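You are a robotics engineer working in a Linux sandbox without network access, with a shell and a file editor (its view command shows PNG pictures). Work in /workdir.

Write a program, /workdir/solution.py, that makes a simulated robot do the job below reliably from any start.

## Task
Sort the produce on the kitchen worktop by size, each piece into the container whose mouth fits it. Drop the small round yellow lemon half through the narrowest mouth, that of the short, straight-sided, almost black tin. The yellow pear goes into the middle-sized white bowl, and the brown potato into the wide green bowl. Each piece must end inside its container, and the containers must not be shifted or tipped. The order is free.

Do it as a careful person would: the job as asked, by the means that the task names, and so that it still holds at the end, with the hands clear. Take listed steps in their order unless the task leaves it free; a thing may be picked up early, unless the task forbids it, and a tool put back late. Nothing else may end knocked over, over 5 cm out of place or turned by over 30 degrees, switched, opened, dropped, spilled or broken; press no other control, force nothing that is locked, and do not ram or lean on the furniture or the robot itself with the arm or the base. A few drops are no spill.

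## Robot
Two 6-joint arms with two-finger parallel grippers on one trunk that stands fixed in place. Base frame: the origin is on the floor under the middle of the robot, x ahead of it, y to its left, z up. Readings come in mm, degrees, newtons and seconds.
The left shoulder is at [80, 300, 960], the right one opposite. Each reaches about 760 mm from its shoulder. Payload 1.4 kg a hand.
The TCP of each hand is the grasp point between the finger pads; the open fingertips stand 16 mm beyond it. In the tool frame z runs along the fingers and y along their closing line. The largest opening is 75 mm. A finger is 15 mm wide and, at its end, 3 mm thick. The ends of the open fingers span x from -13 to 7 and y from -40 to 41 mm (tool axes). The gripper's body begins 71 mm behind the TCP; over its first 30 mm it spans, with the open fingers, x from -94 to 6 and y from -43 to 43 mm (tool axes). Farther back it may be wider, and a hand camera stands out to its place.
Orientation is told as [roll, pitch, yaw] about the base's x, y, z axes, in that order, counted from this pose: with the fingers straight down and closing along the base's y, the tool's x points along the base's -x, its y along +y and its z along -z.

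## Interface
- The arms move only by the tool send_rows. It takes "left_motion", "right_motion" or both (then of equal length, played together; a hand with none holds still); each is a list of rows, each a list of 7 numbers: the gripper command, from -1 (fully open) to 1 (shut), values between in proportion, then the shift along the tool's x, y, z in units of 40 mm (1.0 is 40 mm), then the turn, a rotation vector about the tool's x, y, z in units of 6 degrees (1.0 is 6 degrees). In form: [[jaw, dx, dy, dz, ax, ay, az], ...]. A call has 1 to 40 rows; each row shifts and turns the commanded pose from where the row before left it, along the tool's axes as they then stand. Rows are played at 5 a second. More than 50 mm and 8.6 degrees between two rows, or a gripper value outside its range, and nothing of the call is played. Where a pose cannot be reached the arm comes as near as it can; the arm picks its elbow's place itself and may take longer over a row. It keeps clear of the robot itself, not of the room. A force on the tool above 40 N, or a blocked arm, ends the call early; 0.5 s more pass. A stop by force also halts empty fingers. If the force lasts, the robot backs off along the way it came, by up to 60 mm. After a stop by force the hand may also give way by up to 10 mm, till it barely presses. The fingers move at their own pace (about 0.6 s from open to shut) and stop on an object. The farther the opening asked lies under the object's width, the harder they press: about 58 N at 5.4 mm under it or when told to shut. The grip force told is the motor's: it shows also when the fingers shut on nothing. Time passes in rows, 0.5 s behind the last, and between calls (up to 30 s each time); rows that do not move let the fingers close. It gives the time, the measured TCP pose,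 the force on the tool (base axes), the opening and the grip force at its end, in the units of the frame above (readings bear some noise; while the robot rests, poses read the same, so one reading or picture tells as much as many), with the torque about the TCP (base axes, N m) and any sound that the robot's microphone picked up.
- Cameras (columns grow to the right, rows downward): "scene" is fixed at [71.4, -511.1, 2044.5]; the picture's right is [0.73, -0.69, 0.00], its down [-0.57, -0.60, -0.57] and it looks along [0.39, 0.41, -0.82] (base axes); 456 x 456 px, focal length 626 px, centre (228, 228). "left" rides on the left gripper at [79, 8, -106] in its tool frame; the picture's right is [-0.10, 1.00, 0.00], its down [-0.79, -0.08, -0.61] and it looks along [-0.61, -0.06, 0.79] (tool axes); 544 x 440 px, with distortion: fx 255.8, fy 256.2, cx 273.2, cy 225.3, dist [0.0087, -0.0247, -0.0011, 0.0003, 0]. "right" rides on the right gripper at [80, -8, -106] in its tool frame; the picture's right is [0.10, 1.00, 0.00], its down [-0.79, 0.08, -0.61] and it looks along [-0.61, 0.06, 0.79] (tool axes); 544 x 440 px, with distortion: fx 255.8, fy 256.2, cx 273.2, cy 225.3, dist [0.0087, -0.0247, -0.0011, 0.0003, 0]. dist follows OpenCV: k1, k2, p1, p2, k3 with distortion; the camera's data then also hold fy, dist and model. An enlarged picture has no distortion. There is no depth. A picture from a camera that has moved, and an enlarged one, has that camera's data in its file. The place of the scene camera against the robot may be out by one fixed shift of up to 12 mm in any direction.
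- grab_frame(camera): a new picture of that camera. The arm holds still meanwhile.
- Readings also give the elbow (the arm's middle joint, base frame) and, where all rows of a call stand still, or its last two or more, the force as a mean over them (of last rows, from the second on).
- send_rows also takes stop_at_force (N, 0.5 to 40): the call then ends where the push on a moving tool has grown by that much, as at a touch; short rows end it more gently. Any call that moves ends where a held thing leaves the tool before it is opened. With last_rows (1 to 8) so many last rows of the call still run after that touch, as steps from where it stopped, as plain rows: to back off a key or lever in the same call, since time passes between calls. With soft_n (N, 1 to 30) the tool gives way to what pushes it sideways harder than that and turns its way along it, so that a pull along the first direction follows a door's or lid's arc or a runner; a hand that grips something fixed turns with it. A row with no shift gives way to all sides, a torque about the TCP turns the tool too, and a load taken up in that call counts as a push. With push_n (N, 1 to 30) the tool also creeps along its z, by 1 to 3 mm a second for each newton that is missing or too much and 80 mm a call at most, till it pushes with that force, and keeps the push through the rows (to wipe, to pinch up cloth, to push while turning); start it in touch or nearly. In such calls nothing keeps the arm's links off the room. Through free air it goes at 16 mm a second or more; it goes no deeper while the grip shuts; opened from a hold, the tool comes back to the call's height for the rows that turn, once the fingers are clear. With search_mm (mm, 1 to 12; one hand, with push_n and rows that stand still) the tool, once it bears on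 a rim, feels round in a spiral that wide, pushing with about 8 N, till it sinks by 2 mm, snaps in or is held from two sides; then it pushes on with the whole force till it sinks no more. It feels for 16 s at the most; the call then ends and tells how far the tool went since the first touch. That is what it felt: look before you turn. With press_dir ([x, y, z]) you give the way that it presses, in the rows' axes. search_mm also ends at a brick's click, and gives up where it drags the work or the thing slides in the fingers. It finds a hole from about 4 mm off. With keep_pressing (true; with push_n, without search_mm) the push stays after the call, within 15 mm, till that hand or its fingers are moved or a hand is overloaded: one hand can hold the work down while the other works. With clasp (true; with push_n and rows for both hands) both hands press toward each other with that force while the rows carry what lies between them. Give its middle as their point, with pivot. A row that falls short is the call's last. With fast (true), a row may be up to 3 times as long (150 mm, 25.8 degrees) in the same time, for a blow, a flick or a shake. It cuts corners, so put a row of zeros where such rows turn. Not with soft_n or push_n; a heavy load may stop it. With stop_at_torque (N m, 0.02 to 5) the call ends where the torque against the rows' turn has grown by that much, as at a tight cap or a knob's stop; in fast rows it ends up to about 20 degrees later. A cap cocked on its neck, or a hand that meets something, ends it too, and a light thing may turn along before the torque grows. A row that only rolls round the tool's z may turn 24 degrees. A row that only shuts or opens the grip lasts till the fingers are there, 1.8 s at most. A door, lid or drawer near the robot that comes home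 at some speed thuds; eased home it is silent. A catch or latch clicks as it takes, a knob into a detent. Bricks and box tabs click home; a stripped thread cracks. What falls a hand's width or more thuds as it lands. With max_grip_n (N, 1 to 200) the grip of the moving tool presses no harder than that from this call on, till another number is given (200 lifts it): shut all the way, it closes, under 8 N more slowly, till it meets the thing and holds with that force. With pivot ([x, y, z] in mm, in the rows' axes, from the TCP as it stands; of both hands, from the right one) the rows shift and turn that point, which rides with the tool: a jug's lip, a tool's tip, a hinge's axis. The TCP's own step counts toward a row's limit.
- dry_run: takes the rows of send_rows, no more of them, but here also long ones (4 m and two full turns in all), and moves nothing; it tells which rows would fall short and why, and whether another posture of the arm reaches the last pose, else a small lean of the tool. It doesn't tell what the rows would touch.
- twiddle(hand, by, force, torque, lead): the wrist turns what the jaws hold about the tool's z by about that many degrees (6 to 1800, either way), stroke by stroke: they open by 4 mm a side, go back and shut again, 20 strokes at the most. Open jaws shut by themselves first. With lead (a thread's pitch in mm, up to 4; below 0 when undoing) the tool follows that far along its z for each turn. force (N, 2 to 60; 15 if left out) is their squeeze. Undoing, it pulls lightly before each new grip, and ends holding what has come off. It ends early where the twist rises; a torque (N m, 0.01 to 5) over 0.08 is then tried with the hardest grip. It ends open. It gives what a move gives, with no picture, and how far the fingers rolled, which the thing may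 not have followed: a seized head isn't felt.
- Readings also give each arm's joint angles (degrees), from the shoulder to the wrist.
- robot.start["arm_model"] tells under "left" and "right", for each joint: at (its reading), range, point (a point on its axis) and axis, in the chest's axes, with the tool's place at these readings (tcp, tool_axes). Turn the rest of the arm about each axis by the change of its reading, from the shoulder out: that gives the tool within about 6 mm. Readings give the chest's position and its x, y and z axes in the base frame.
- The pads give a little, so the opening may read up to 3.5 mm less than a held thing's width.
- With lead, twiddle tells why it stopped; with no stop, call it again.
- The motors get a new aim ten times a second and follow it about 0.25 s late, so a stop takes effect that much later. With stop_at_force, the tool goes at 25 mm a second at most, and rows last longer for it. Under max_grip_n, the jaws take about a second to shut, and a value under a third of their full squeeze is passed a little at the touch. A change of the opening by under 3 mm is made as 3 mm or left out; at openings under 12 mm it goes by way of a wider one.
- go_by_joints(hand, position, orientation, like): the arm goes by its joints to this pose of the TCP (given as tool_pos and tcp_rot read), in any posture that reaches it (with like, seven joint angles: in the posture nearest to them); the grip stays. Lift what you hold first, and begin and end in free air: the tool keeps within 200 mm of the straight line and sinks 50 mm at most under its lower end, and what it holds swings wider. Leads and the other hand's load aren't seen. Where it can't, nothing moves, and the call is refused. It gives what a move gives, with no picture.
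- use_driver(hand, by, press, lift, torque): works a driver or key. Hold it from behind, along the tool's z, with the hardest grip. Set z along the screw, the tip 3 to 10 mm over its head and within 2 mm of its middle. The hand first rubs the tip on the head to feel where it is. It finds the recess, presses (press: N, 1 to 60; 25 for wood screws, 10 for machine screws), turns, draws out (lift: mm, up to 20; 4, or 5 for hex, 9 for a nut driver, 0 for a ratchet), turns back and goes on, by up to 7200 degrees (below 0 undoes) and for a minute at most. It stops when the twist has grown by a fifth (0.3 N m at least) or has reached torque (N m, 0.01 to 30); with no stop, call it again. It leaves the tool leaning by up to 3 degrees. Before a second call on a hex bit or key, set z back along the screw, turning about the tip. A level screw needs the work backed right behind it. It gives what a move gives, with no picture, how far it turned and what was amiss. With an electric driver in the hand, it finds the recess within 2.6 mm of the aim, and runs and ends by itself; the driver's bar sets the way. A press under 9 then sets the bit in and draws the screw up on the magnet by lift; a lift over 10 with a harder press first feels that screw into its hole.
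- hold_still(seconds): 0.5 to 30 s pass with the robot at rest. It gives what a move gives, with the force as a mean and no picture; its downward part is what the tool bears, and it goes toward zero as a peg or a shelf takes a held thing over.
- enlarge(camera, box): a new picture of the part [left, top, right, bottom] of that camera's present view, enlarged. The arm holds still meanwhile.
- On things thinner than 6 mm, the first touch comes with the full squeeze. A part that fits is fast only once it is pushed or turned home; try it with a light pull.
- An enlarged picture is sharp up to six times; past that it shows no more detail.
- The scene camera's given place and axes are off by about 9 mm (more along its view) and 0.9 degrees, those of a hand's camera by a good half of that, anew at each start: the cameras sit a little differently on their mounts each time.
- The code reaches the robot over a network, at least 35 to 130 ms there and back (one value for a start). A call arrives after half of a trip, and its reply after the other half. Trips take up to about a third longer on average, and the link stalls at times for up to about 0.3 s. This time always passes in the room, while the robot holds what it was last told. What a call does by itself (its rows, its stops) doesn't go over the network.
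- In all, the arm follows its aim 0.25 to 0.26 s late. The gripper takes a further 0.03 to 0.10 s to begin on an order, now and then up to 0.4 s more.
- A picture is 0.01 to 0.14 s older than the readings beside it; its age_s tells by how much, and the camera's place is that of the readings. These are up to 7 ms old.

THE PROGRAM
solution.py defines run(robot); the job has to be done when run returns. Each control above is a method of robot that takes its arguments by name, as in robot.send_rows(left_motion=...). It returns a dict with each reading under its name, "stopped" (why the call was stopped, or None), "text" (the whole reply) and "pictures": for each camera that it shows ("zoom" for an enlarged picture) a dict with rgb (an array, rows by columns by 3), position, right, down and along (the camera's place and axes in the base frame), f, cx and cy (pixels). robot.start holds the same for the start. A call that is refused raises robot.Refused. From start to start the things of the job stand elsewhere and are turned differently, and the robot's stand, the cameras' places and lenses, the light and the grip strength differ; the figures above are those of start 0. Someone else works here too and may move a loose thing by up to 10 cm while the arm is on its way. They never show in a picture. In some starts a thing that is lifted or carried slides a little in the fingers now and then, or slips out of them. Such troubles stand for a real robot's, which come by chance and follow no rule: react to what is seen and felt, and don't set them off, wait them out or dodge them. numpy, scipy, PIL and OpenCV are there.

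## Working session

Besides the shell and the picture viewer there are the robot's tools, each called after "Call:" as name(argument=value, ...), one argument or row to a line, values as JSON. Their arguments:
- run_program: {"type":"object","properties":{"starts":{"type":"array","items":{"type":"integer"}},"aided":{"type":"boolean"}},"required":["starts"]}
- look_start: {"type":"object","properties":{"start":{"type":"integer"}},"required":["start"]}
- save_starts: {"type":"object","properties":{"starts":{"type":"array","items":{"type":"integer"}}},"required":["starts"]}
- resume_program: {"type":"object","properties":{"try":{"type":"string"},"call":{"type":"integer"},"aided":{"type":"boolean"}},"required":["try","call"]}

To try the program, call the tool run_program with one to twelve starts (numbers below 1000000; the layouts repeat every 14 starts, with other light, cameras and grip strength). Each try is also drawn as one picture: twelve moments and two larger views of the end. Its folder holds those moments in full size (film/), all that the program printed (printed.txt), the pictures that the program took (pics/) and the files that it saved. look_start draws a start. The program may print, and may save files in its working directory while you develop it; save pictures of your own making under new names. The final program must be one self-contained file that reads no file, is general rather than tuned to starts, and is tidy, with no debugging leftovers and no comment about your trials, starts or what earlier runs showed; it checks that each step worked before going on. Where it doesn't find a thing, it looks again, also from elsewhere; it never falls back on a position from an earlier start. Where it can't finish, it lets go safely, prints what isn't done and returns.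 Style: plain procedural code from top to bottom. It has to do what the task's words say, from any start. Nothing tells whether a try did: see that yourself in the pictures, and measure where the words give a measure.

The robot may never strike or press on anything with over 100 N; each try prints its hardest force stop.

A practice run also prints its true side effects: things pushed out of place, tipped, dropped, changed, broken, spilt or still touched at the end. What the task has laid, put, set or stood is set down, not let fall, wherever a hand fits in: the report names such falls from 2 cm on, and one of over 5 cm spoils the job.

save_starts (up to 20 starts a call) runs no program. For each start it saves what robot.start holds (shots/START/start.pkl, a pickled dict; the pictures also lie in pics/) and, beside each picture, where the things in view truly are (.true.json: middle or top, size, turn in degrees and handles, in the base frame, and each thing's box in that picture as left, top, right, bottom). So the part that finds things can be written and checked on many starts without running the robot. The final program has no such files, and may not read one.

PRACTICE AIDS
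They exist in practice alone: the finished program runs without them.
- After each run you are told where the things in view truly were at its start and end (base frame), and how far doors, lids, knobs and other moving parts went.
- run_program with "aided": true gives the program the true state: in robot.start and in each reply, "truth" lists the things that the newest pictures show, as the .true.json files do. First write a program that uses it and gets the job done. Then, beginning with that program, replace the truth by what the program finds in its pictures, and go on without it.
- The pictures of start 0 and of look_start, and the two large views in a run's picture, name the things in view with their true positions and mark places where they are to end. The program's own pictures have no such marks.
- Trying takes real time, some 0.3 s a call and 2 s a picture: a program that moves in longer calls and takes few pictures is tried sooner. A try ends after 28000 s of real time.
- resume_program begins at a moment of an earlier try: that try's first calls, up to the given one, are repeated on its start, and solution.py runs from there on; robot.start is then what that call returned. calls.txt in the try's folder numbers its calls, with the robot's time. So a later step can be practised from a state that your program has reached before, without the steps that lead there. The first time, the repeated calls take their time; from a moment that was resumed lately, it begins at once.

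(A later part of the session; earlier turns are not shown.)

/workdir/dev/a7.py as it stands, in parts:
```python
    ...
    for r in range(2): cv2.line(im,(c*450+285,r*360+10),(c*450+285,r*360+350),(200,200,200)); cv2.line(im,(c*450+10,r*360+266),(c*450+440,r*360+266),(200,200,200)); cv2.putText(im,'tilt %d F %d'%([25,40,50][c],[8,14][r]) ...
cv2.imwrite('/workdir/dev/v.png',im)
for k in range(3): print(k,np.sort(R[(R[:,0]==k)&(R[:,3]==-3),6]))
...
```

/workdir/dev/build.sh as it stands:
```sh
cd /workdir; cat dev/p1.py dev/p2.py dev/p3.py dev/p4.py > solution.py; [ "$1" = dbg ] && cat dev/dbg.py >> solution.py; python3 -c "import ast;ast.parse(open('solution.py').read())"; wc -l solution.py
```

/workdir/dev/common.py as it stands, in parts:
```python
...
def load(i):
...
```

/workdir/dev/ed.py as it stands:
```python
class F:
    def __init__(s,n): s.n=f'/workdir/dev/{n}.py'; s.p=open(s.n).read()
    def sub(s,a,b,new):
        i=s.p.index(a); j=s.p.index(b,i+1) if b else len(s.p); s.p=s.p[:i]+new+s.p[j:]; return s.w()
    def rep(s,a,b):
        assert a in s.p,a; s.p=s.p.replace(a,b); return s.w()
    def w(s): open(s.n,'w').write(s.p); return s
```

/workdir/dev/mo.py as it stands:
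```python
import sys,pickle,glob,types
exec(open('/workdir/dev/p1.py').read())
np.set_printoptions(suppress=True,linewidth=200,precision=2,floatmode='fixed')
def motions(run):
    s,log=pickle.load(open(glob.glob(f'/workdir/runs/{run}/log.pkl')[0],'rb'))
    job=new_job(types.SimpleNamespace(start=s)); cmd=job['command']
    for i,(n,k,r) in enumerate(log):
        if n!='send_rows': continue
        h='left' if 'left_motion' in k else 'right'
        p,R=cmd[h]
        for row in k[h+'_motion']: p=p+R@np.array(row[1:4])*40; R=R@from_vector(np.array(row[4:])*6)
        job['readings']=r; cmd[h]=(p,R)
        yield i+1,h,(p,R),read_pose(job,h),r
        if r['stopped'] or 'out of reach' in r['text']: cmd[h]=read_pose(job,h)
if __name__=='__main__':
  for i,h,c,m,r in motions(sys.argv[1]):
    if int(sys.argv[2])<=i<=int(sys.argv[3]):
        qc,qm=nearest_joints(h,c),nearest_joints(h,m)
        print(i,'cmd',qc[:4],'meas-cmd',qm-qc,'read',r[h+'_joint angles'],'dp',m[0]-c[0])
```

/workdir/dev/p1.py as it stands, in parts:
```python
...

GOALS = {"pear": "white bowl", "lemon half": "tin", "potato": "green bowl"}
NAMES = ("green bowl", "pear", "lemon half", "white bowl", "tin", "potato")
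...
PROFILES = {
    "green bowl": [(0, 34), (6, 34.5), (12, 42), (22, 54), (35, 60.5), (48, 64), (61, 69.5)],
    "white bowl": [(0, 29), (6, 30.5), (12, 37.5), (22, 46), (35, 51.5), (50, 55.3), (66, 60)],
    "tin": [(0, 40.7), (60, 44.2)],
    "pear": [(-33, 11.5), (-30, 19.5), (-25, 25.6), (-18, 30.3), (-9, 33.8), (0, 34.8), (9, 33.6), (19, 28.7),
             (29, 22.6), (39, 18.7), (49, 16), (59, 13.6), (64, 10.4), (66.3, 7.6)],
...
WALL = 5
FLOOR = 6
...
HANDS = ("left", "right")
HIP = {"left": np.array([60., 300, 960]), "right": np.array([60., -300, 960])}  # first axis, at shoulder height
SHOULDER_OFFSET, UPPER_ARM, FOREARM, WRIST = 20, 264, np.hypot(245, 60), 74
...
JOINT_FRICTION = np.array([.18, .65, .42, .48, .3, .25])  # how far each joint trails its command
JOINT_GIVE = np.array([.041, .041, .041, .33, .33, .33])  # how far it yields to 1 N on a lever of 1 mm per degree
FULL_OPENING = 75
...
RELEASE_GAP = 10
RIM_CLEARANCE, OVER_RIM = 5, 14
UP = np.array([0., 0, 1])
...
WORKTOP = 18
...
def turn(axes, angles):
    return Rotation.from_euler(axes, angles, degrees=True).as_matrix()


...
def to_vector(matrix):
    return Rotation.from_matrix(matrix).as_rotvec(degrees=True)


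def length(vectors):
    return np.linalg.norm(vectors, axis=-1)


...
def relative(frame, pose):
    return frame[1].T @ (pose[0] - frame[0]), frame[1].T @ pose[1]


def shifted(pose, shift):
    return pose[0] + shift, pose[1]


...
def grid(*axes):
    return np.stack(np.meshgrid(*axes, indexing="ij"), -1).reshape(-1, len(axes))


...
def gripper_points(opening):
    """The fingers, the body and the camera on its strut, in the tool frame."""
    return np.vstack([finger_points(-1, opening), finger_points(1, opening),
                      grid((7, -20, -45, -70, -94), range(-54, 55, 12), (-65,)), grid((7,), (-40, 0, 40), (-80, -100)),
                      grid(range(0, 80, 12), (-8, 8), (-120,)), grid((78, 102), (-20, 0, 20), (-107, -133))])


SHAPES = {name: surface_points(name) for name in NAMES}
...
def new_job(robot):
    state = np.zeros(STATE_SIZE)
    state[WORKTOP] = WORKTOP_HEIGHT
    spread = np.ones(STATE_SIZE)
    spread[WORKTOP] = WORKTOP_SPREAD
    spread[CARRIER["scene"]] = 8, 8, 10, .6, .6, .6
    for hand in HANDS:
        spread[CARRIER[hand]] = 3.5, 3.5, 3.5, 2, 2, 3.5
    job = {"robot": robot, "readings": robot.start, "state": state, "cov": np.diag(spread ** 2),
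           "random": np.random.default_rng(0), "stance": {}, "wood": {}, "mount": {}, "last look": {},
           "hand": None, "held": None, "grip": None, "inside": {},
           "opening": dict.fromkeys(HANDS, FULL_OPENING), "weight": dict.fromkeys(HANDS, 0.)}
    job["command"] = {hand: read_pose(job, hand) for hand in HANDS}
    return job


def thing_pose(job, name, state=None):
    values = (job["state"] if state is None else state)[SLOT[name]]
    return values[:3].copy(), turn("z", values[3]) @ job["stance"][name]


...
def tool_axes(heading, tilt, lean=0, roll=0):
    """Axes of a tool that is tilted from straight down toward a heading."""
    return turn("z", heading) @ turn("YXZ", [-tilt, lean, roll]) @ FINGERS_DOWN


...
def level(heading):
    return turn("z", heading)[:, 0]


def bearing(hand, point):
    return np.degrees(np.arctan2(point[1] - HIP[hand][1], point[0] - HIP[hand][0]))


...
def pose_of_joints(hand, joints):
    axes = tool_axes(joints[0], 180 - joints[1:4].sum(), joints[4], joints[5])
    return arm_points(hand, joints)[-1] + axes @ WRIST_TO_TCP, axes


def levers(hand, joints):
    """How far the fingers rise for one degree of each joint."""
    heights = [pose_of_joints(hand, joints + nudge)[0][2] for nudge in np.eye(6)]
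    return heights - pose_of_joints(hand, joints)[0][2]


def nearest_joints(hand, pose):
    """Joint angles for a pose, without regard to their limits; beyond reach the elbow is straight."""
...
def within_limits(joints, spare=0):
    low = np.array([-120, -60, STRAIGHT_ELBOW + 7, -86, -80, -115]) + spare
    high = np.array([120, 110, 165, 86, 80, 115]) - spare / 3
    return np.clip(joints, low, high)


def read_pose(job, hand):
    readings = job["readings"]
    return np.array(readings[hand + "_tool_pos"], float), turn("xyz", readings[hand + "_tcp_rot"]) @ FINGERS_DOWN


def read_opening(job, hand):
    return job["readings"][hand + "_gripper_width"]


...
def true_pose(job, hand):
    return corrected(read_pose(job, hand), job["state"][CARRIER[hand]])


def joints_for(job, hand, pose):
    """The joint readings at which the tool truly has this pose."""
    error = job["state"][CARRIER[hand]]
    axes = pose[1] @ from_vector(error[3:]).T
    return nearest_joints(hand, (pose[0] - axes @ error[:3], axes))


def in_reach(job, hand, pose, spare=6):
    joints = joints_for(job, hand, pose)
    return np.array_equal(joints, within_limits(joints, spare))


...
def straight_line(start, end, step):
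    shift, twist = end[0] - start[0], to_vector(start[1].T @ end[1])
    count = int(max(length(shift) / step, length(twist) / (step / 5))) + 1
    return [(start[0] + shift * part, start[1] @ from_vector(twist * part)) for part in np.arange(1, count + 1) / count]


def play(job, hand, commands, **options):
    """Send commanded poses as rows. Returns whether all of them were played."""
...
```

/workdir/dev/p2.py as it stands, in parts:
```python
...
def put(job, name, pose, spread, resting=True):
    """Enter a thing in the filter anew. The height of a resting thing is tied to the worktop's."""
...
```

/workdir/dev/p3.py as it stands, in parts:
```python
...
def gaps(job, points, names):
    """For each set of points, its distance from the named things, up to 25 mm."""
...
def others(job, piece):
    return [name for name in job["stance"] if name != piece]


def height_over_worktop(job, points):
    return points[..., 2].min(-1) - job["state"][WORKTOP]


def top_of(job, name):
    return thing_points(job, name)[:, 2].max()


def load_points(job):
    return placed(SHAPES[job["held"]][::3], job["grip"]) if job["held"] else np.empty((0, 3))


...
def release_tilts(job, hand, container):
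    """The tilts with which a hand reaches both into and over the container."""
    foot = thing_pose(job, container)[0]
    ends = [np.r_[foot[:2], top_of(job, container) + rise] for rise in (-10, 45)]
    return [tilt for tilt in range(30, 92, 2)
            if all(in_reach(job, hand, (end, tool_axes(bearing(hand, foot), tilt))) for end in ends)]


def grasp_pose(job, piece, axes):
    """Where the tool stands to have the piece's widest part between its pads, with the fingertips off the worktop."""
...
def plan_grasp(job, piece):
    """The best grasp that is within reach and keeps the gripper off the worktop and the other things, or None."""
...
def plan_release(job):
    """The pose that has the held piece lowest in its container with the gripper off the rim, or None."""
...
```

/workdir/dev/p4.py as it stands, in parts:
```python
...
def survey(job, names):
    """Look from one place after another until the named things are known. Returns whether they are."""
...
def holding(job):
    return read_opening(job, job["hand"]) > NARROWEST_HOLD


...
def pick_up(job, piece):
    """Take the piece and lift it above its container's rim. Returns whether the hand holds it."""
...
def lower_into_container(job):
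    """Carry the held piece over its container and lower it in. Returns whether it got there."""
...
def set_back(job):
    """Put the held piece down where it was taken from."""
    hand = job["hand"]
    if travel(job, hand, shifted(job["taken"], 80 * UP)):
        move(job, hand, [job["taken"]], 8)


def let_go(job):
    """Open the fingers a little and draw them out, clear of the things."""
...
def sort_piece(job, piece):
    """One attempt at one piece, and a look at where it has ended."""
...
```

View /workdir/runs/016_start6/film.png

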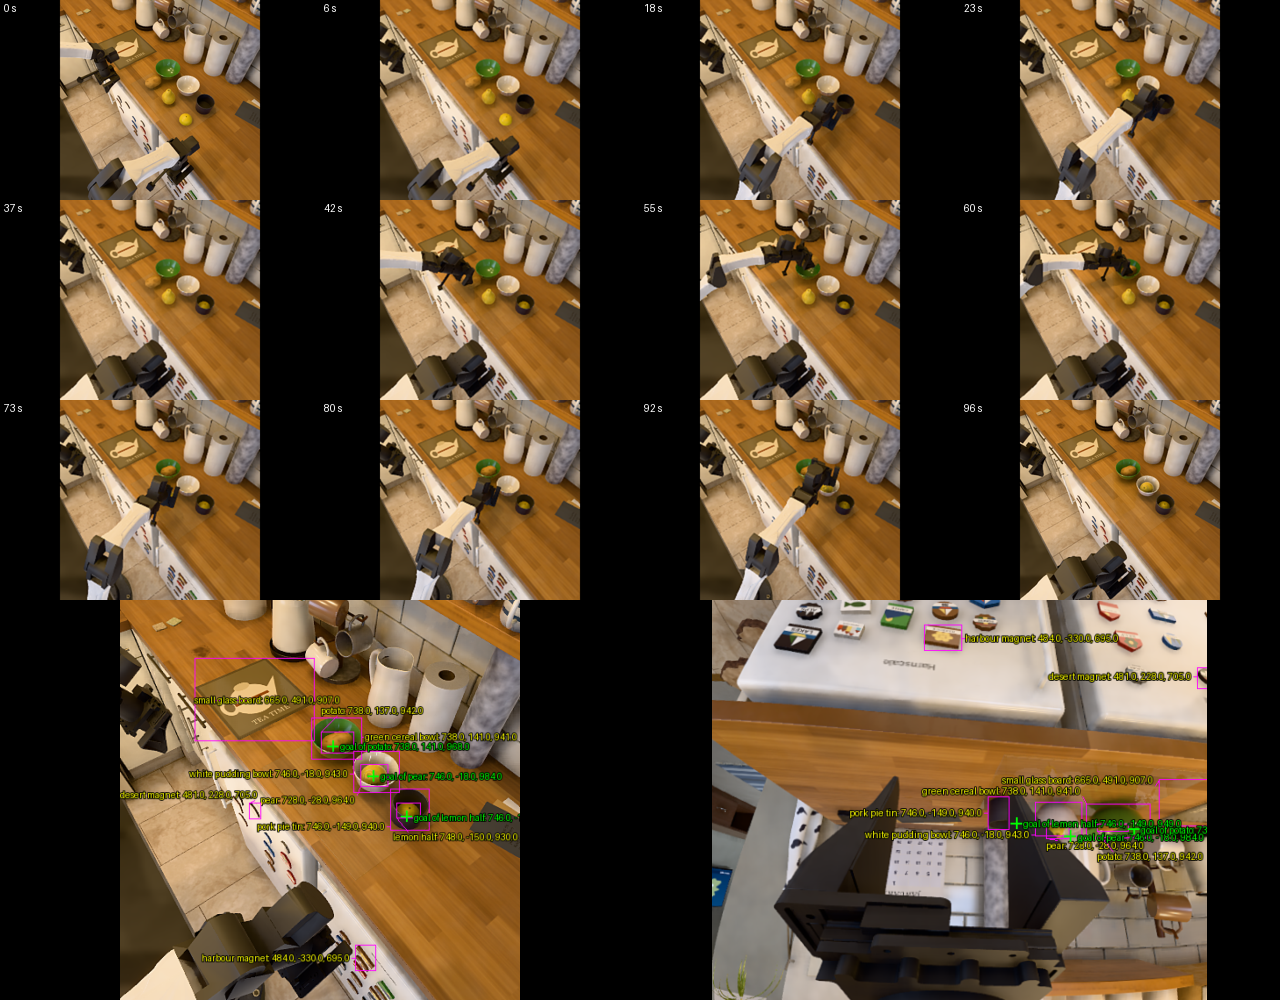

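```bash
cd /workdir && python3 - <<'E'
import sys
sys.path.insert(0,'dev')
from mo import *
for run in ['015_start0','015_start9','014_start0','014_start9']:
    n=0
    try:
      for i,h,c,m,r in motions(run):
        qc,qm=nearest_joints(h,c),nearest_joints(h,m)
        if r['stopped']: n=4; print()
        if n: print(run,i,h,qm-qc,m[0]-c[0],(r['stopped'] or '')[:60]); n-=1
    except Exception as e: print(run,e)
E
```

```text
015_start0 49 right [-0.11 -0.39 -0.51  0.34 -0.24  0.13] [ 1.40 -1.61  6.34] stopped in row 4 (right hand): the held thing left the tool;

015_start0 50 right [ 0.15 -0.41  5.49 -5.35  0.01 -0.44] [ -1.44   1.50 -20.55] stopped in row 1 (right hand): the held thing left the tool;
015_start0 51 right [ 0.02 -0.00  0.40 -0.10 -0.04  0.00] [-1.20 -0.20 -2.40] 
015_start0 52 right [ 0.03  0.43  1.63 -1.19 -0.08  0.03] [ -1.16  -0.27 -12.22] 
015_start0 53 right [ 0.03 -0.70  0.87 -0.52 -0.21 -0.19] [-0.92 -0.45  2.18] 

015_start0 70 right [-0.27 -0.45  4.74 -4.92  0.24  0.42] [  0.79  -2.15 -16.16] stopped in row 1 (right hand): the held thing left the tool;
015_start0 71 right [ 0.08 -0.01  0.22 -0.11 -0.06 -0.05] [-0.60  0.50 -1.10] 
015_start0 72 right [ 0.13  0.09  0.87 -0.96 -0.04  0.04] [ 0.25  1.22 -4.52] 
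015_start0 73 right [ 0.22  1.09 -0.37  0.30 -0.18  0.07] [ 0.38  1.76 -8.44] 

015_start0 79 right [-0.03  1.14  1.29 -1.35 -0.07 -0.18] [ -0.27  -0.42 -16.89] stopped in row 3 (right hand): the held thing left the tool;
015_start0 80 right [ 0.08 -0.01 -0.01 -0.09 -0.15 -0.06] [0.20 0.50 0.40] 
015_start0 81 right [ 0.06  0.85  0.67 -0.56 -0.06 -0.02] [ -0.05   0.46 -11.75] 
015_start0 82 right [-0.02 -1.01  0.26 -0.34  0.34  0.28] [-0.29  0.48  9.19] 

015_start0 87 right [-0.09 -0.82 -0.37 -0.37 -0.08  0.03] [ 3.17 -0.39 12.12] stopped in row 4 (right hand): the held thing left the tool;
015_start0 88 right [ 0.04  0.94  0.48 -0.25 -0.05 -0.15] [ -0.70   0.17 -12.39] 
015_start0 89 right [ 0.25 -0.75  0.82  0.20 -0.09 -0.04] [-4.00  1.42  1.19] 
015_start0 90 right [ 0.29  0.89 -0.09  0.18 -0.26 -0.06] [-0.94  2.00 -8.34] 

015_start0 99 right [-0.05 -0.40 -0.13  0.16  0.20  0.19] [-0.15 -0.13  4.86] stopped in row 5 (right hand): the held thing left the tool;
015_start0 100 right [-0.08 -0.12  0.37 -0.24  0.06  0.05] [ 0.00 -0.80 -0.60] 
015_start0 101 right [-0.14 -0.26 -0.23  0.06  0.12  0.03] [ 0.40 -1.14  4.35] 
015_start0 102 right [-0.17 -0.22 -0.53 -0.17  0.22 -0.21] [ 1.86 -0.65  6.44] 

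015_start0 107 right [ 0.46 -4.02  6.42 -3.81 -0.29 -0.44] [-4.51  3.51  8.87] stopped in row 6 (right hand): the held thing left the tool;
015_start0 108 right [ 0.15 -0.16  0.57 -0.30 -0.12 -0.09] [-0.80  1.20 -1.40] 
015_start0 109 right [ 0.11  0.45  1.43 -0.24 -0.01 -0.04] [ -1.95   0.68 -14.26] 
015_start0 110 right [ 0.34  1.40 -0.41  0.93 -0.06 -0.13] [ -2.28   3.22 -14.75] 

015_start0 136 right [ 0.05  1.12  1.12 -0.04  0.01 -0.01] [ -2.92  -0.25 -17.09] stopped in row 3 (right hand): the held thing left the tool;
015_start0 137 right [ 0.05  0.01  0.15 -0.08 -0.08  0.04] [-0.20  0.20 -0.90] 
015_start0 138 right [ 0.00 -0.47 -0.26  0.02 -0.00  0.10] [0.38 0.03 5.88] 
015_start0 139 right [ 0.11  1.05 -0.72  0.46  0.08  0.20] [ 0.67  1.42 -6.29] 

015_start0 143 right [ 0.03  0.64  0.99 -0.89  0.44  0.20] [ -0.54   1.27 -10.76] stopped in row 4 (right hand): the held thing left the tool;
015_start0 144 right [-0.02 -0.13  0.28 -0.06 -0.16 -0.05] [-0.60 -0.80 -0.50] 
015_start0 145 right [-0.01 -1.10  1.11 -0.87 -0.07 -0.00] [-0.60 -0.53  5.23] 
015_start0 146 right [ 0.10 -0.73  0.57 -0.59 -0.16 -0.06] [0.42 0.68 4.58] 

015_start0 149 right [ 0.04 -0.35 -0.68  0.35 -0.14 -0.25] [0.83 0.44 6.98] stopped in row 1 (right hand): the held thing left the tool;
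015_start0 150 right [ 0.01 -0.50  0.35 -0.52  0.23  0.08] [0.82 0.99 3.66] 
015_start0 151 right [ 0.31  0.13 -1.58  0.86 -0.52 -0.29] [0.36 2.04 6.72] 
015_start0 152 right [ 0.49 -1.03 -0.23 -0.41  0.03 -0.60] [ 0.99  5.94 12.19] 

015_start0 172 right [-0.06  1.93  3.11 -4.42 -0.16 -0.40] [  2.03  -0.26 -28.10] stopped in row 2 (right hand): the held thing left the tool;
015_start0 173 right [-0.11  0.03  0.01 -0.03  0.08  0.06] [ 0.30 -0.80 -0.20] 
015_start0 174 right [-0.13  0.88  0.60 -0.72  0.10  0.08] [  0.75  -0.84 -10.68] 
015_start0 175 right [-0.15 -0.83  0.71 -0.62 -0.10 -0.10] [-0.29 -1.92  4.68] 

015_start0 219 right [-0.07  0.05  0.82 -1.11  0.19  0.30] [ 1.08 -0.08 -3.44] stopped in row 3 (right hand): the held thing left the tool;
015_start0 220 right [-0.07 -0.00 -0.09 -0.00  0.16  0.05] [ 0.40 -0.20  0.60] 
015_start0 221 right [-0.06 -1.01  1.34 -0.89  0.15  0.04] [-1.34 -0.55  2.78] 
015_start0 222 right [-0.14 -0.87  0.66 -0.58  0.37  0.22] [-0.04 -0.58  5.39] 

015_start0 236 right [ 0.30 -2.15  1.44  1.75 -0.29 -0.26] [-11.43  -0.68   5.36] stopped in row 4 (right hand): the held thing left the tool;
015_start0 237 right [ 0.01  0.04 -0.02 -0.02 -0.17 -0.13] [ 0.20 -0.20 -0.20] 
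015_start0 238 right [-0.07  0.29  0.81 -0.45 -0.01 -0.03] [-0.78 -0.97 -7.35] 
015_start0 239 right [ 0.21 -1.34  0.67  0.24 -0.33 -0.40] [-3.94  0.46  7.57] 

015_start0 244 right [-0.17 -1.46  0.34 -0.38 -0.27 -0.19] [ 0.90 -2.11 12.53] stopped in row 4 (right hand): the held thing left the tool;
015_start0 245 right [ 0.04  0.76  0.72 -0.60 -0.00  0.15] [ -0.71   0.13 -10.72] 
015_start0 246 right [ 0.32 -0.67  0.20  0.64 -0.20 -0.25] [-3.56  1.92  3.08] 
015_start0 247 right [ 0.29 -0.88  0.04  0.09  0.00 -0.16] [-0.94  2.82  7.86] 

015_start0 267 right [ 0.22 -0.03  0.99 -0.35  0.02  0.08] [-2.68  1.59 -5.50] stopped in row 4 (right hand): the held thing left the tool;
015_start0 268 right [-0.01 -0.02  0.04 -0.01 -0.13 -0.14] [ 0.00 -0.40  0.00] 
015_start0 269 right [ 0.05 -1.17  1.29 -0.90 -0.25 -0.20] [-1.16 -0.42  4.72] 
015_start0 270 right [ 0.16 -0.58 -0.10 -0.28 -0.11  0.16] [0.77 1.35 6.63] 

015_start0 274 right [-0.11 -0.79  1.89 -1.22 -0.07 -0.36] [ 0.22 -0.98 -1.37] stopped in row 3 (right hand): the held thing left the tool;
015_start0 275 right [ 0.04  0.48 -1.72  1.15  0.03 -0.12] [-0.30  0.50  3.50] 
015_start0 276 right [-0.12  0.46  0.51  0.14  0.15 -0.12] [-1.24 -0.97 -7.76] 
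015_start0 277 right [-0.06  0.76 -0.11  0.59 -0.12 -0.36] [-1.26 -1.09 -8.04] 

015_start0 281 right [ 0.04 -0.02 -0.88  0.90  0.15 -0.01] [-0.77  0.69  4.02] stopped in row 5 (right hand): the held thing left the tool;
015_start0 282 right [ 0.05  0.07  0.04 -0.00 -0.04 -0.03] [-0.20  0.40 -0.90] 
015_start0 283 right [ 0.09 -1.29  1.76 -1.25 -0.15 -0.08] [-0.54  0.44  4.30] 
015_start0 284 right [-0.08  1.34 -0.73  0.83 -0.18 -0.17] [ -0.17  -1.32 -10.44] 

015_start0 309 right [ 0.43 -3.71  4.96 -0.97 -0.77 -0.30] [-16.87  -2.23   2.10] stopped in row 10 (right hand): the held thing left the tool
015_start0 310 right [ 0.04 -0.01  0.04 -0.03  0.04  0.03] [-0.20  0.50 -0.10] 
015_start0 311 right [ 0.04  0.85  0.74 -0.74  0.04  0.05] [  0.25   0.57 -11.17] 
015_start0 312 right [ 0.23 -1.04  1.54 -1.28 -0.13  0.12] [0.44 2.00 3.21] 

015_start0 339 right [ 0.38 -5.89 12.42 -4.61 -0.47 -0.33] [-18.80  -2.40 -10.51] stopped in row 7 (right hand): the held thing left the tool;
015_start0 340 right [-0.06  0.11 -0.13  0.14  0.17 -0.03] [-0.10 -0.10 -0.50] 
015_start0 341 right [-0.06 -1.60  0.85 -0.74  0.14 -0.08] [ 0.14 -0.08 11.50] 

015_start9 11 right [-0.09  0.45  0.74 -0.36  0.20  0.19] [-1.60  1.11 -6.83] stopped in row 5 (right hand): the held thing left the tool;
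015_start9 12 right [ 0.08  0.00 -0.03  0.02 -0.05 -0.06] [0.30 0.30 0.10] 
015_start9 13 right [ 0.16  0.46  0.35 -0.10 -0.10 -0.12] [ 0.00  1.11 -4.92] 
015_start9 14 right [ 0.03  0.55 -1.09  1.29 -0.02  0.20] [ 0.32 -0.34  0.81] 

015_start9 18 right [ 0.37  0.67  0.33  0.03 -0.46 -0.30] [-0.40  1.98 -6.46] stopped in row 5 (right hand): the held thing left the tool;
015_start9 19 right [ 0.03 -0.01  0.00 -0.08 -0.13 -0.01] [ 0.10 -0.30  0.30] 
015_start9 20 right [ 0.11  0.45  0.70 -0.32 -0.11 -0.01] [-0.91  1.25 -6.81] 
015_start9 21 right [ 0.24 -0.16  0.57 -0.53  0.14 -0.15] [ 0.89  1.91 -1.64] 

015_start9 26 right [-0.27 -1.29  0.11  0.50  0.34  0.29] [-2.41  0.72  5.98] stopped in row 1 (right hand): the held thing left the tool;
015_start9 27 right [ 0.03  0.01  0.01 -0.02  0.05  0.05] [ 0.20  0.20 -0.10] 
015_start9 28 right [-0.18  0.69  0.25 -0.02  0.06  0.05] [-1.04 -0.45 -5.69] 
015_start9 29 right [-0.31  0.72 -0.82  0.78  0.37  0.21] [ 0.15 -1.55 -0.81] 

015_start9 42 right [-0.28  0.27  0.33 -0.01  0.13  0.05] [-2.04 -0.22 -3.76] stopped in row 5 (right hand): the held thing left the tool;
015_start9 43 right [ 0.11  0.09 -0.09  0.10 -0.10 -0.01] [ 0.30  0.30 -0.20] 
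015_start9 44 right [ 0.02  0.61  0.38 -0.08 -0.11 -0.03] [-0.72  0.43 -6.03] 
015_start9 45 right [-0.14 -0.38  0.08  0.06  0.10  0.15] [-0.99 -0.18  1.92] 

015_start9 50 right [ 0.11 -0.69 -0.36  0.48 -0.03  0.27] [0.09 0.52 5.83] stopped in row 13 (right hand): the held thing left the tool
015_start9 51 right [-0.08 -0.01  0.03 -0.02 -0.01 -0.02] [-0.40 -0.40 -0.10] 
015_start9 52 right [-0.11  0.49  0.66 -0.17 -0.03 -0.09] [-1.72  0.49 -6.54] 
015_start9 53 right [ 0.23  0.34 -0.53  0.68 -0.28 -0.16] [ 0.56  0.54 -0.19] 

015_start9 107 right [-1.78 -2.27  2.09 -0.39  0.83  1.61] [-12.96  -2.94   3.29] stopped in row 5 (right hand): the held thing left the tool;
015_start9 108 right [ 0.07 -0.07  0.04 -0.17  0.01  0.03] [0.70 0.00 0.40] 
015_start9 109 right [ 0.16  0.65  0.40 -0.48 -0.03 -0.05] [ 1.20  0.29 -5.77] 
015_start9 110 right [-0.05 -0.19 -0.02 -0.38  0.24  0.29] [ 1.32 -0.91  1.68] 

015_start9 164 right [-1.07 -2.18 -2.33  3.72  0.76  1.07] [-7.94 -1.03 22.66] stopped in row 4 (right hand): the held thing left the tool;
015_start9 165 right [-0.07  0.01 -0.01  0.00 -0.01 -0.03] [-0.30 -0.40  0.00] 
015_start9 166 right [-0.04 -0.56  0.58 -0.35 -0.02 -0.06] [-1.07  0.53  0.73] 
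015_start9 167 right [-0.10 -0.36 -0.65  0.55  0.41  0.25] [0.52 0.00 5.28] 

015_start9 173 right [ 0.28  0.69 -0.08  0.16  0.23 -0.33] [ 1.63  2.21 -3.92] stopped in row 5 (right hand): the held thing left the tool;
015_start9 174 right [ 0.01 -0.01  0.06 -0.05 -0.01 -0.01] [ 0.00  0.10 -0.20] 
015_start9 175 right [ 0.16  0.74  0.37 -0.07 -0.04 -0.16] [ 0.10  1.25 -6.47] 
015_start9 176 right [ 0.18 -0.39 -0.50  0.22 -0.33 -0.18] [ 1.15 -0.50  4.88] 

015_start9 213 right [-0.00  0.53  0.36 -0.14 -0.22  0.01] [-1.20  0.13 -5.14] stopped in row 5 (right hand): the held thing left the tool;
015_start9 214 right [-0.01 -0.01 -0.02  0.02 -0.04 -0.08] [-0.10 -0.10  0.10] 
015_start9 215 right [ 0.11  0.70  0.44 -0.22 -0.08 -0.20] [ 0.06  0.81 -6.63] 
015_start9 216 right [ 0.28  0.34  0.04  0.02  0.19 -0.28] [ 1.52  2.09 -2.36] 

015_start9 239 right [-0.87 -2.59 -1.71  3.46  0.71  0.98] [-7.98  0.95 21.56] stopped in row 12 (right hand): the held thing left the tool
015_start9 240 right [-0.11 -0.01 -0.01  0.02  0.10  0.01] [-0.30 -0.30  0.10] 
015_start9 241 right [-0.17 -0.26  0.74 -0.49  0.09 -0.03] [-1.25  0.04 -1.90] 
015_start9 242 right [-0.54  0.83 -1.08  1.02  0.52  0.28] [-0.29 -2.59 -0.25] 

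015_start9 269 right [-0.29 -0.28 -0.82  0.74  0.24  0.11] [ 0.25 -1.95  5.41] stopped in row 13 (right hand): the held thing left the tool
015_start9 270 right [-0.09  0.03 -0.00 -0.03  0.07  0.05] [-0.20 -0.40 -0.10] 
015_start9 271 right [-0.06  0.43  0.45  0.05 -0.02 -0.04] [-1.62  0.78 -6.14] 
015_start9 272 right [-0.06 -0.45  0.58 -0.50 -0.14 -0.24] [-0.96  0.02  0.17] 

015_start9 276 right [ 0.00  0.37  0.64 -0.33 -0.00 -0.06] [-1.27  1.14 -5.70] stopped in row 5 (right hand): the held thing left the tool;
015_start9 277 right [ 0.07 -0.01 -0.01  0.02 -0.04 -0.05] [0.20 0.30 0.10] 
015_start9 278 right [ 0.11  0.55  0.23  0.23 -0.07 -0.09] [-0.72  1.43 -5.44] 
015_start9 279 right [-0.22  0.68 -0.66  0.18  0.32  0.37] [ 1.33 -2.08 -0.13] 

015_start9 310 right [ 0.27 -0.07  0.66 -0.17 -0.26 -0.18] [-1.09  2.39 -3.73] stopped in row 5 (right hand): the held thing left the tool;
015_start9 311 right [-0.10  0.00 -0.00 -0.00 -0.00 -0.00] [-0.40 -0.50  0.00] 
015_start9 312 right [ 0.08  0.76  0.41 -0.43 -0.14 -0.11] [ 0.39 -0.09 -6.32] 
015_start9 313 right [ 0.04 -0.06 -0.40  0.02  0.12 -0.15] [ 1.69 -0.51  3.11] 

015_start9 317 right [ 0.03  0.39  0.47 -0.18 -0.13 -0.29] [-1.08  0.99 -5.18] stopped in row 5 (right hand): the held thing left the tool;
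015_start9 318 right [-0.03  0.06 -0.09  0.13  0.03  0.02] [-0.10 -0.10 -0.10] 
015_start9 319 right [ 0.20  0.67  0.20 -0.04 -0.07 -0.07] [ 0.55  1.05 -5.45] 
015_start9 320 right [-0.04  0.30 -0.34  0.67  0.43  0.22] [-0.03  1.08 -1.27] 

015_start9 323 right [ 0.03 -0.44 -0.16 -0.05 -0.35 -0.06] [ 0.47 -1.38  3.87] stopped in row 4 (right hand): the held thing left the tool;
015_start9 324 right [ 0.36  0.41  0.18  0.02 -0.25  0.10] [ 0.31  1.69 -3.76] 
015_start9 325 right [-0.23 -0.11 -0.36 -0.17  0.51  0.31] [ 1.60 -1.57  3.63] 
015_start9 326 right [ 0.00 -0.77 -1.06 -0.97  0.36  0.01] [ 7.33 -4.76 14.55] 

014_start0 11 right [ 0.38 -2.06  1.07  2.16 -0.69 -0.26] [-11.30  -1.09   5.70] stopped in row 13 (right hand): the held thing left the tool
014_start0 12 right [ 0.12 -0.05  0.08  0.16 -0.03  0.01] [-1.10  0.80 -0.60] 
014_start0 13 right [-0.02  0.21  0.79 -0.24  0.10  0.03] [-1.68 -0.41 -7.01] 
014_start0 14 right [ 0.22 -1.17 -0.11  0.46  0.01 -0.30] [-1.94  1.98 10.56] 

014_start0 31 right [ 1.20 -4.17  0.50  2.52 -0.62 -0.81] [-12.66   7.83  31.12] stopped in row 1 (right hand): the held thing left the tool;
014_start0 32 right [-0.02  0.03 -0.40  0.59  0.03 -0.04] [-0.60 -0.30  1.10] 
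014_start0 33 right [ 0.03 -0.94  0.67 -0.51 -0.02 -0.02] [-0.82  0.01  5.69] 
014_start0 34 right [-0.26 -0.45 -0.64  0.72  0.36  0.32] [-0.03 -1.89  6.93] 
```

```bash
cd /workdir && cat dev/common.py | head -30; python3 - <<'E'
import json,numpy as np,glob
LONG={'green cereal bowl':'green','white pudding bowl':'white','lemon half':'lemon','pear':'pear','pork pie tin':'tin','potato':'potato'}
for i in list(range(28)):
    T={}
    for f in glob.glob(f'shots/{i}/pics/*.true.json'):
        d=json.load(open(f)); d=d if isinstance(d,list) else d.get('things',d)
        for t in d:
            if t['name'] in LONG: T[LONG[t['name']]]=t
    if i==0: print(T['potato'])
    r=lambda n:min(np.hypot(T[n]['centre'][0]-60,T[n]['centre'][1]-y) for y in (300,-300))
    print(i,' '.join('%s %d,%d'%(n[:3],*T[n]['centre'][:2]) for n in ('pear','white','lemon','tin','potato','green')),'r',[int(r(n)) for n in ('white','tin','green')],'yaw',T['potato'].get('turn',T['potato'].get('yaw')))
E
```

```text
import pickle,json,numpy as np
KEY={'pear':'pear','white pudding bowl':'white','potato':'potato','green cereal bowl':'green','lemon half':'lemon','pork pie tin':'tin'}
def load(i):
    s=pickle.load(open(f'/workdir/shots/{i}/start.pkl','rb'))
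    T={}
    for c in ('left','right','scene'):
        for t in json.load(open(f'/workdir/shots/{i}/pics/000_{c}.true.json'))['things']:
            if 'magnet' in t['name']: continue
            T[KEY.get(t['name'],t['name'])]=t
    return s,T
{'name': 'potato', 'centre': [597.0, 123.0, 940.0], 'size': [91.0, 66.0, 53.0], 'yaw': 3.0, 'tilt': 0, 'foot_top_z': [914.0, 966.0], 'box': [51, 399, 149, 488]}
0 pea 604,-17 whi 725,-21 lem 612,-157 tin 731,-151 pot 597,123 gre 706,138 r [721, 687, 666] yaw 3.0
1 pea 454,-446 whi 535,-535 lem 358,-548 tin 446,-630 pot 550,-344 gre 637,-412 r [529, 507, 587] yaw -43.0
2 pea 604,36 whi 724,31 lem 611,-104 tin 730,-98 pot 597,175 gre 706,191 r [716, 699, 655] yaw 3.0
3 pea 622,-85 whi 741,-105 lem 611,-225 tin 730,-235 pot 633,54 gre 744,55 r [708, 673, 726] yaw -5.0
4 pea 615,15 whi 736,19 lem 631,-124 tin 751,-110 pot 600,154 gre 708,177 r [732, 716, 659] yaw 6.0
5 pea 615,-26 whi 734,-44 lem 606,-166 tin 726,-173 pot 624,114 gre 734,117 r [720, 678, 698] yaw -4.0
6 pea 627,-9 whi 747,-19 lem 628,-149 tin 748,-149 pot 626,131 gre 736,141 r [742, 704, 694] yaw 0.0
7 pea 422,-463 whi 496,-558 lem 319,-558 tin 400,-646 pot 525,-368 gre 607,-442 r [506, 485, 565] yaw -47.0
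8 pea 630,-52 whi 748,-76 lem 614,-191 tin 733,-205 pot 647,87 gre 757,84 r [723, 679, 729] yaw -7.0
9 pea 449,-448 whi 523,-542 lem 346,-543 tin 428,-631 pot 551,-352 gre 633,-426 r [522, 494, 586] yaw -47.0
10 pea 487,-386 whi 584,-463 lem 396,-492 tin 487,-571 pot 578,-280 gre 668,-344 r [548, 505, 609] yaw -41.0
11 pea 493,-388 whi 581,-470 lem 406,-498 tin 501,-572 pot 579,-278 gre 672,-338 r [548, 518, 613] yaw -38.0
12 pea 613,-9 whi 733,-14 lem 619,-149 tin 739,-144 pot 607,131 gre 717,145 r [731, 696, 675] yaw 2.0
13 pea 457,-441 whi 537,-531 lem 360,-542 tin 447,-625 pot 553,-340 gre 640,-408 r [529, 505, 589] yaw -44.0
14 pea 604,-17 whi 725,-21 lem 612,-157 tin 731,-151 pot 597,123 gre 706,138 r [721, 687, 666] yaw 3.0
15 pea 454,-446 whi 535,-535 lem 358,-548 tin 446,-630 pot 550,-344 gre 637,-412 r [529, 507, 587] yaw -43.0
16 pea 604,36 whi 724,31 lem 611,-104 tin 730,-98 pot 597,175 gre 706,191 r [716, 699, 655] yaw 3.0
17 pea 622,-85 whi 741,-105 lem 611,-225 tin 730,-235 pot 633,54 gre 744,55 r [708, 673, 726] yaw -5.0
18 pea 615,15 whi 736,19 lem 631,-124 tin 751,-110 pot 600,154 gre 708,177 r [732, 716, 659] yaw 6.0
19 pea 453,417 whi 550,488 lem 546,311 tin 636,391 pot 361,522 gre 437,602 r [524, 583, 483] yaw 41.0
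20 pea 627,-9 whi 747,-19 lem 628,-149 tin 748,-149 pot 626,131 gre 736,141 r [742, 704, 694] yaw 0.0
21 pea 422,-463 whi 496,-558 lem 319,-558 tin 400,-646 pot 525,-368 gre 607,-442 r [506, 485, 565] yaw -47.0
22 pea 630,-52 whi 748,-76 lem 614,-191 tin 733,-205 pot 647,87 gre 757,84 r [723, 679, 729] yaw -7.0
23 pea 634,1 whi 753,-14 lem 629,-139 tin 749,-143 pot 639,141 gre 749,147 r [749, 706, 705] yaw -2.0
24 pea 618,71 whi 740,85 lem 628,-68 tin 748,-59 pot 607,211 gre 716,229 r [713, 728, 659] yaw 4.0
25 pea 493,-388 whi 581,-470 lem 406,-498 tin 501,-572 pot 579,-278 gre 672,-338 r [548, 518, 613] yaw -38.0
26 pea 613,-9 whi 733,-14 lem 619,-149 tin 739,-144 pot 607,131 gre 717,145 r [731, 696, 675] yaw 2.0
27 pea 457,-441 whi 537,-531 lem 360,-542 tin 447,-625 pot 553,-340 gre 640,-408 r [529, 505, 589] yaw -44.0
```

```bash
cd /workdir && cat > dev/plan.py <<'E'
import sys,types,time
sys.path.insert(0,'/workdir/dev')
from common import load
for n in ('p1','p2','p3','p4'): exec(open(f'/workdir/dev/{n}.py').read())
SH={'green bowl':'green','white bowl':'white','lemon half':'lemon','pear':'pear','tin':'tin','potato':'potato'}
def truth_job(i):
    s,T=load(i); job=new_job(types.SimpleNamespace(start=s))
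    z=job['state'][WORKTOP]=T['tin']['foot_top_z'][0]
    for n in NAMES:
        t=T[SH[n]]; put(job,n,(np.array(t['centre']),turn('z',t['yaw']) if n=='potato' else np.eye(3)),(1,1,1,1))
    return job,T
def try_piece(job,piece):
    g=plan_grasp(job,piece)
    if not g: return None,None
    pose=grasp_pose(job,piece,g['axes']); h=g['hand']
    job.update(hand=h,held=piece,grip=relative(pose,thing_pose(job,piece)),taken=pose)
    job['readings']=dict(job['readings']); job['readings'][h+'_gripper_width']={'pear':62,'potato':65,'lemon half':58}[piece]
    r=plan_release(job); job['held']=None
    return g,r
tilt=lambda R:int(round(np.degrees(np.arccos(-R[2,2]))))
if __name__=='__main__':
    seen=set()
    for i in range(60):
        job,T=truth_job(i); key=tuple(T['tin']['centre'][:2])
        if key in seen: continue
        seen.add(key); o=''
        for p in GOALS:
            g,r=try_piece(job,p)
            rr=min(length((thing_pose(job,GOALS[p])[0]-HIP[h])[:2]) for h in HANDS)
            o+=' | %s r%d %s %s'%(p[:3],rr,g and g['hand'][0]+str(tilt(g['axes'])),r and 't%d f%d'%(tilt(r['down'][1]),r['fall']))
        print(i,'z%d'%job['state'][WORKTOP],o)
E
python3 dev/plan.py
```

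```text
0 z914  | pea r721 r56 t75 f38 | lem r687 r48 t72 f45 | pot r666 l52 t60 f21
1 z925  | pea r529 r40 t36 f14 | lem r507 r40 t72 f42 | pot r587 r44 t45 f12
2 z920  | pea r716 l56 t75 f38 | lem r699 r48 t72 f45 | pot r655 l52 t57 f19
3 z919  | pea r708 r56 t72 f30 | lem r673 r48 t72 f45 | pot r726 l52 t75 f37
4 z914  | pea r732 l56 t78 f44 | lem r716 r48 t72 f45 | pot r659 l52 t57 f19
5 z912  | pea r720 r56 t75 f38 | lem r678 r48 t72 f45 | pot r698 l52 t66 f22
6 z910  | pea r742 r56 t81 f50 | lem r704 r48 t72 f45 | pot r694 l52 t66 f22
7 z915  | pea r506 r40 t30 f9 | lem r485 r40 t72 f42 | pot r565 r40 t39 f6
8 z914  | pea r723 r56 t75 f38 | lem r679 r48 t72 f45 | pot r729 l52 t75 f37
9 z914  | pea r522 r40 t33 f12 | lem r494 r40 t72 f42 | pot r586 r44 t42 f9
10 z922  | pea r548 r40 t39 f15 | lem r505 r40 t72 f42 | pot r609 r48 t48 f13
11 z919  | pea r548 r40 t39 f15 | lem r518 r40 t72 f42 | pot r613 r48 t48 f13
12 z915  | pea r731 r56 t78 f44 | lem r696 r48 t72 f45 | pot r675 l52 t63 f22
13 z920  | pea r529 r40 t33 f12 | lem r505 r40 t72 f42 | pot r589 r44 t45 f12
19 z916  | pea r524 l40 t33 f12 | lem r583 l40 t60 f48 | pot r483 l40 t33 f3
23 z925  | pea r749 r56 t87 f63 | lem r706 r48 t72 f45 | pot r705 l52 t69 f25
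24 z908  | pea r713 l56 t72 f30 | lem r728 r48 t72 f45 | pot r659 l52 t57 f19
34 z918  | pea r515 r40 t30 f9 | lem r493 r40 t72 f42 | pot r573 r40 t42 f9
39 z907  | pea r718 l56 t72 f30 | lem r742 r48 t78 f53 | pot r657 l52 t57 f19
40 z924  | pea r702 r56 t72 f30 | lem r685 r48 t72 f45 | pot r708 l52 t72 f31
```

```bash
cd /workdir/dev && python3 - <<'E'
from ed import F
f=F('p1')
f.rep('''def nearest_joints(hand, pose):
    """Joint angles for a pose, without regard to their limits; beyond reach the elbow is straight."""''','''def nearest_joints(hand, pose, least_bend=0):
    """Joint angles for a pose, without regard to their limits; beyond reach the elbow keeps its least bend."""''')
f.rep('''    bend = np.arccos(np.clip((out ** 2 + rise ** 2 - UPPER_ARM ** 2 - FOREARM ** 2) / (2 * UPPER_ARM * FOREARM), -1, 1))
''','''    cosine = (out ** 2 + rise ** 2 - UPPER_ARM ** 2 - FOREARM ** 2) / (2 * UPPER_ARM * FOREARM)
    bend = max(np.arccos(np.clip(cosine, -1, 1)), np.radians(least_bend))
''')
f.rep("STRAIGHT_ELBOW + 7,","STRAIGHT_ELBOW + LEAST_BEND,")
f.rep("STRAIGHT_ELBOW = np.degrees(np.arctan2(60, 245))\n","STRAIGHT_ELBOW, LEAST_BEND = np.degrees(np.arctan2(60, 245)), 9\n")
f.rep("(pose[0] - axes @ error[:3], axes))","(pose[0] - axes @ error[:3], axes), LEAST_BEND)")
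f.rep("def in_reach(job, hand, pose, spare=6):","def in_reach(job, hand, pose, spare=4):")
f.rep("in_reach(job, hand, tilted, 3)","in_reach(job, hand, tilted, 2)")
f.sub("def play(","def trim_height",'''def play(job, hand, commands, **options):
    """Send commanded poses as rows. Returns whether they were played without a stop."""
    jaw = float(1 - 2 * job["opening"][hand] / FULL_OPENING)
    for first in range(0, len(commands), 40):
        rows = []
        position, axes = job["command"][hand]
        for next_position, next_axes in commands[first:first + 40]:
            shift, twist = axes.T @ (next_position - position), to_vector(axes.T @ next_axes)
            rows.append([jaw] + (shift / 40).tolist() + (twist / 6).tolist())
            position, axes = next_position, next_axes
        try:
            job["readings"] = job["robot"].send_rows(**{hand + "_motion": rows}, **options)
        except job["robot"].Refused:
            return False
        if job["readings"]["stopped"]:
            job["command"][hand] = read_pose(job, hand)
            return False
        job["command"][hand] = position, axes
    return True


def move(job, hand, poses, step):
    """Take the tool through true poses on straight lines, leading each joint by its friction and its sag.

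    Returns whether it got there. A small miss in height corrects the load's weight, a large one the command.
    """
    path = [true_pose(job, hand)]
    for pose in poses:
        path += straight_line(path[-1], pose, step)
    joints = nearest_joints(hand, read_pose(job, hand))
    uplift = job["weight"][hand] * JOINT_GIVE
    lead = nearest_joints(hand, job["command"][hand]) - uplift * levers(hand, joints) - joints
    commands = [job["command"][hand]]
    for pose in path[1:]:
        wanted = within_limits(joints_for(job, hand, pose))
        lead = np.clip(lead + 4 * (wanted - joints), -JOINT_FRICTION, JOINT_FRICTION)
        joints = wanted
        commands += straight_line(commands[-1], pose_of_joints(hand, joints + lead + uplift * levers(hand, joints)), 40)
    if not play(job, hand, commands[1:] + commands[-1:]):
        return False
    miss = pose_of_joints(hand, joints)[0] - read_pose(job, hand)[0]
    if length(miss) > 20:
        joints = nearest_joints(hand, read_pose(job, hand))
        job["command"][hand] = pose_of_joints(hand, joints + lead + uplift * levers(hand, joints))
        return False
    job["weight"][hand] += (.5 if job["held"] else .2) * miss[2] / (JOINT_GIVE @ levers(hand, joints) ** 2)
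    return True


''')
f=F('p3')
f.sub("def release_tilts","def grasp_pose",'''def release_tilt(job, hand, container):
    """The least tilt with which a hand reaches over the container's mouth, or None."""
    foot = thing_pose(job, container)[0]
    heading = bearing(hand, foot)
    over = np.r_[foot[:2], top_of(job, container) + 45] - 25 * level(heading)
    return next((tilt for tilt in range(30, 92, 2) if in_reach(job, hand, (over, tool_axes(heading, tilt)))), None)


''')
f.rep('''        tilts = release_tilts(job, hand, GOALS[piece])
        if not tilts:''','''        last_tilt = release_tilt(job, hand, GOALS[piece])
        if not last_tilt:''')
f.rep("cost = tilts[0] + abs(tilt - max(tilts[0], 40)) + .3 * abs(aside) + 2 * abs(skew) + 2 * abs(lean)","cost = last_tilt + abs(tilt - max(last_tilt + 6, 40)) + .3 * abs(aside) + 2 * (abs(skew) + abs(lean))")
f.sub("def plan_release","def plan_route",'''def plan_descent(job, heading, tilt, short):
    """How low the held piece gets, this far short of its container's middle, with the gripper off the rim; or None."""
    hand, piece = job["hand"], job["held"]
    container = GOALS[piece]
    foot, axes = thing_pose(job, container)[0], tool_axes(heading, tilt)
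    load = load_points(job) @ axes.T
    bottom = np.r_[(load.min(0) + load.max(0))[:2] / 2, load[:, 2].min()]
    falls = np.arange(top_of(job, container) - foot[2] - FLOOR + OVER_RIM, 0, -1.5)
    positions = foot - short * level(heading) + np.outer(FLOOR + falls, UP) - bottom
    over = positions[0] - 6 * level(heading), axes
    if not in_reach(job, hand, over):
        return None
    points = positions[:, None] + gripper_points(min(read_opening(job, hand) + RELEASE_GAP, FULL_OPENING)) @ axes.T
    neighbours = [name for name in others(job, piece) if name != container]
    free = ((gaps(job, points, [container]) > RIM_CLEARANCE) & (gaps(job, points, neighbours) > 8)
            & (height_over_worktop(job, points) > 8) & (gaps(job, positions[:, None] + load, [container]) > 2))
    lowest = np.append(free, False).argmin() - 1
    if lowest < 0 or not in_reach(job, hand, (positions[lowest], axes)):
        return None
    leaning = np.degrees(np.arccos(min(1, axes[2] @ job["taken"][1][2])))
    return {"cost": falls[lowest] + .4 * leaning + .4 * short, "over": over, "down": (positions[lowest], axes),
            "fall": falls[lowest]}


def plan_release(job):
    """The descent that ends with the piece lowest and most upright in its container, or None."""
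    piece = job["held"]
    container = GOALS[piece]
    room = PROFILES[container][-1][1] - WALL - length(SHAPES[piece][:, :2]).max()
    for aside in (0, -12, 12, -25, 25):
        heading = bearing(job["hand"], thing_pose(job, container)[0]) + aside
        plans = [plan_descent(job, heading, tilt, short) for tilt, short in grid(range(24, 92, 3), (0, room / 2.2))]
        if any(plans):
            return min(filter(None, plans), key=lambda plan: plan["cost"])
    return None


''')
f=F('p4')
f.rep('''    above = shifted(plan["down"], .7 * (plan["over"][0] - plan["down"][0]))''','''    above = shifted(plan["down"], .7 * UP * (plan["over"][0] - plan["down"][0]))''')
E
sed -i "s/'t%d f%d'%(tilt(r\['down'\]\[1\]),r\['fall'\])/'t%d f%d s%d'%(tilt(r['down'][1]),r['fall'],length((combine(r['down'],job['grip'])[0]-thing_pose(job,GOALS[p])[0])[:2]))/" plan.py; time python3 plan.py
```

```text
0 z914  | pea r721 r56 t72 f30 s0 | lem r687 r48 t72 f45 s1 | pot r666 l52 t57 f19 s0
1 z925  | pea r529 r40 t33 f12 s0 | lem r507 r40 t72 f42 s1 | pot r587 r44 t45 f12 s0
2 z920  | pea r716 l56 t72 f30 s0 | lem r699 r48 t72 f45 s1 | pot r655 l52 t57 f19 s0
3 z919  | pea r708 r56 t69 f29 s0 | lem r673 r48 t72 f45 s1 | pot r726 l52 t72 f31 s8
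4 z914  | pea r732 l56 t75 f38 s0 | lem r716 r48 t72 f45 s1 | pot r659 l52 t57 f19 s0
5 z912  | pea r720 r56 t72 f30 s0 | lem r678 r48 t72 f45 s1 | pot r698 l52 t66 f22 s0
6 z910  | pea r742 r56 t75 f38 s9 | lem r704 r48 t72 f45 s1 | pot r694 l52 t63 f22 s0
7 z915  | pea r506 r40 t27 f8 s0 | lem r485 r40 t72 f42 s1 | pot r565 r40 t39 f6 s0
8 z914  | pea r723 r56 t72 f32 s8 | lem r679 r48 t72 f45 s1 | pot r729 l52 t72 f31 s8
9 z914  | pea r522 r40 t30 f9 s0 | lem r494 r40 t72 f42 s1 | pot r586 r44 t42 f9 s0
10 z922  | pea r548 r40 t36 f14 s0 | lem r505 r40 t72 f42 s1 | pot r609 r48 t48 f13 s0
11 z919  | pea r548 r40 t36 f14 s0 | lem r518 r40 t72 f42 s1 | pot r613 r48 t48 f13 s0
12 z915  | pea r731 r56 t75 f38 s0 | lem r696 r48 t72 f45 s1 | pot r675 l52 t60 f21 s0
13 z920  | pea r529 r40 t33 f12 s0 | lem r505 r40 t72 f42 s1 | pot r589 r44 t42 f9 s0
19 z916  | pea r524 l40 t33 f12 s0 | lem r583 l44 t60 f50 s0 | pot r483 l40 t33 f3 s0
23 z925  | pea r749 r56 t81 f50 s9 | lem r706 r48 t72 f45 s1 | pot r705 l52 t69 f25 s0
24 z908  | pea r713 l56 t69 f29 s0 | lem r728 r48 t72 f45 s1 | pot r659 l52 t57 f19 s0
34 z918  | pea r515 r40 t30 f9 s0 | lem r493 r40 t72 f42 s1 | pot r573 r40 t39 f6 s0
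39 z907  | pea r718 l56 t72 f30 s0 | lem r742 r48 t75 f47 s1 | pot r657 l52 t54 f18 s0
40 z924  | pea r702 r56 t69 f29 s0 | lem r685 r48 t72 f45 s1 | pot r708 l52 t69 f25 s0
real	1m13.377s
user	1m12.996s
sys	0m0.146s
```

```bash
cd /workdir/dev && python3 - <<'E'
from ed import F
f=F('p3')
f.rep('''        plans = [plan_descent(job, heading, tilt, short) for tilt, short in grid(range(24, 92, 3), (0, room / 2.2))]
''','''        plans = [plan_descent(job, heading, tilt, 0) or plan_descent(job, heading, tilt, room / 2.2)
                 for tilt in range(24, 92, 3)]
''')
f=F('p4')
f.sub("def sort_piece","def run",'''def sort_piece(job, piece):
    """Try until the piece is seen in its container, cannot be found, or has used up its attempts."""
    for attempts_left in range(4, -1, -1):
        if not survey(job, [piece, GOALS[piece]]) or piece in job["inside"] or not attempts_left:
            return
        arrived = pick_up(job, piece) and lower_into_container(job)
        if job["held"]:
            if holding(job) and not arrived:
                set_back(job)
            let_go(job)


''')
f.rep("for _ in range(8):","for _ in range(3):")
E
cd ..; sh dev/build.sh dbg
```

```text
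1305 solution.py
```

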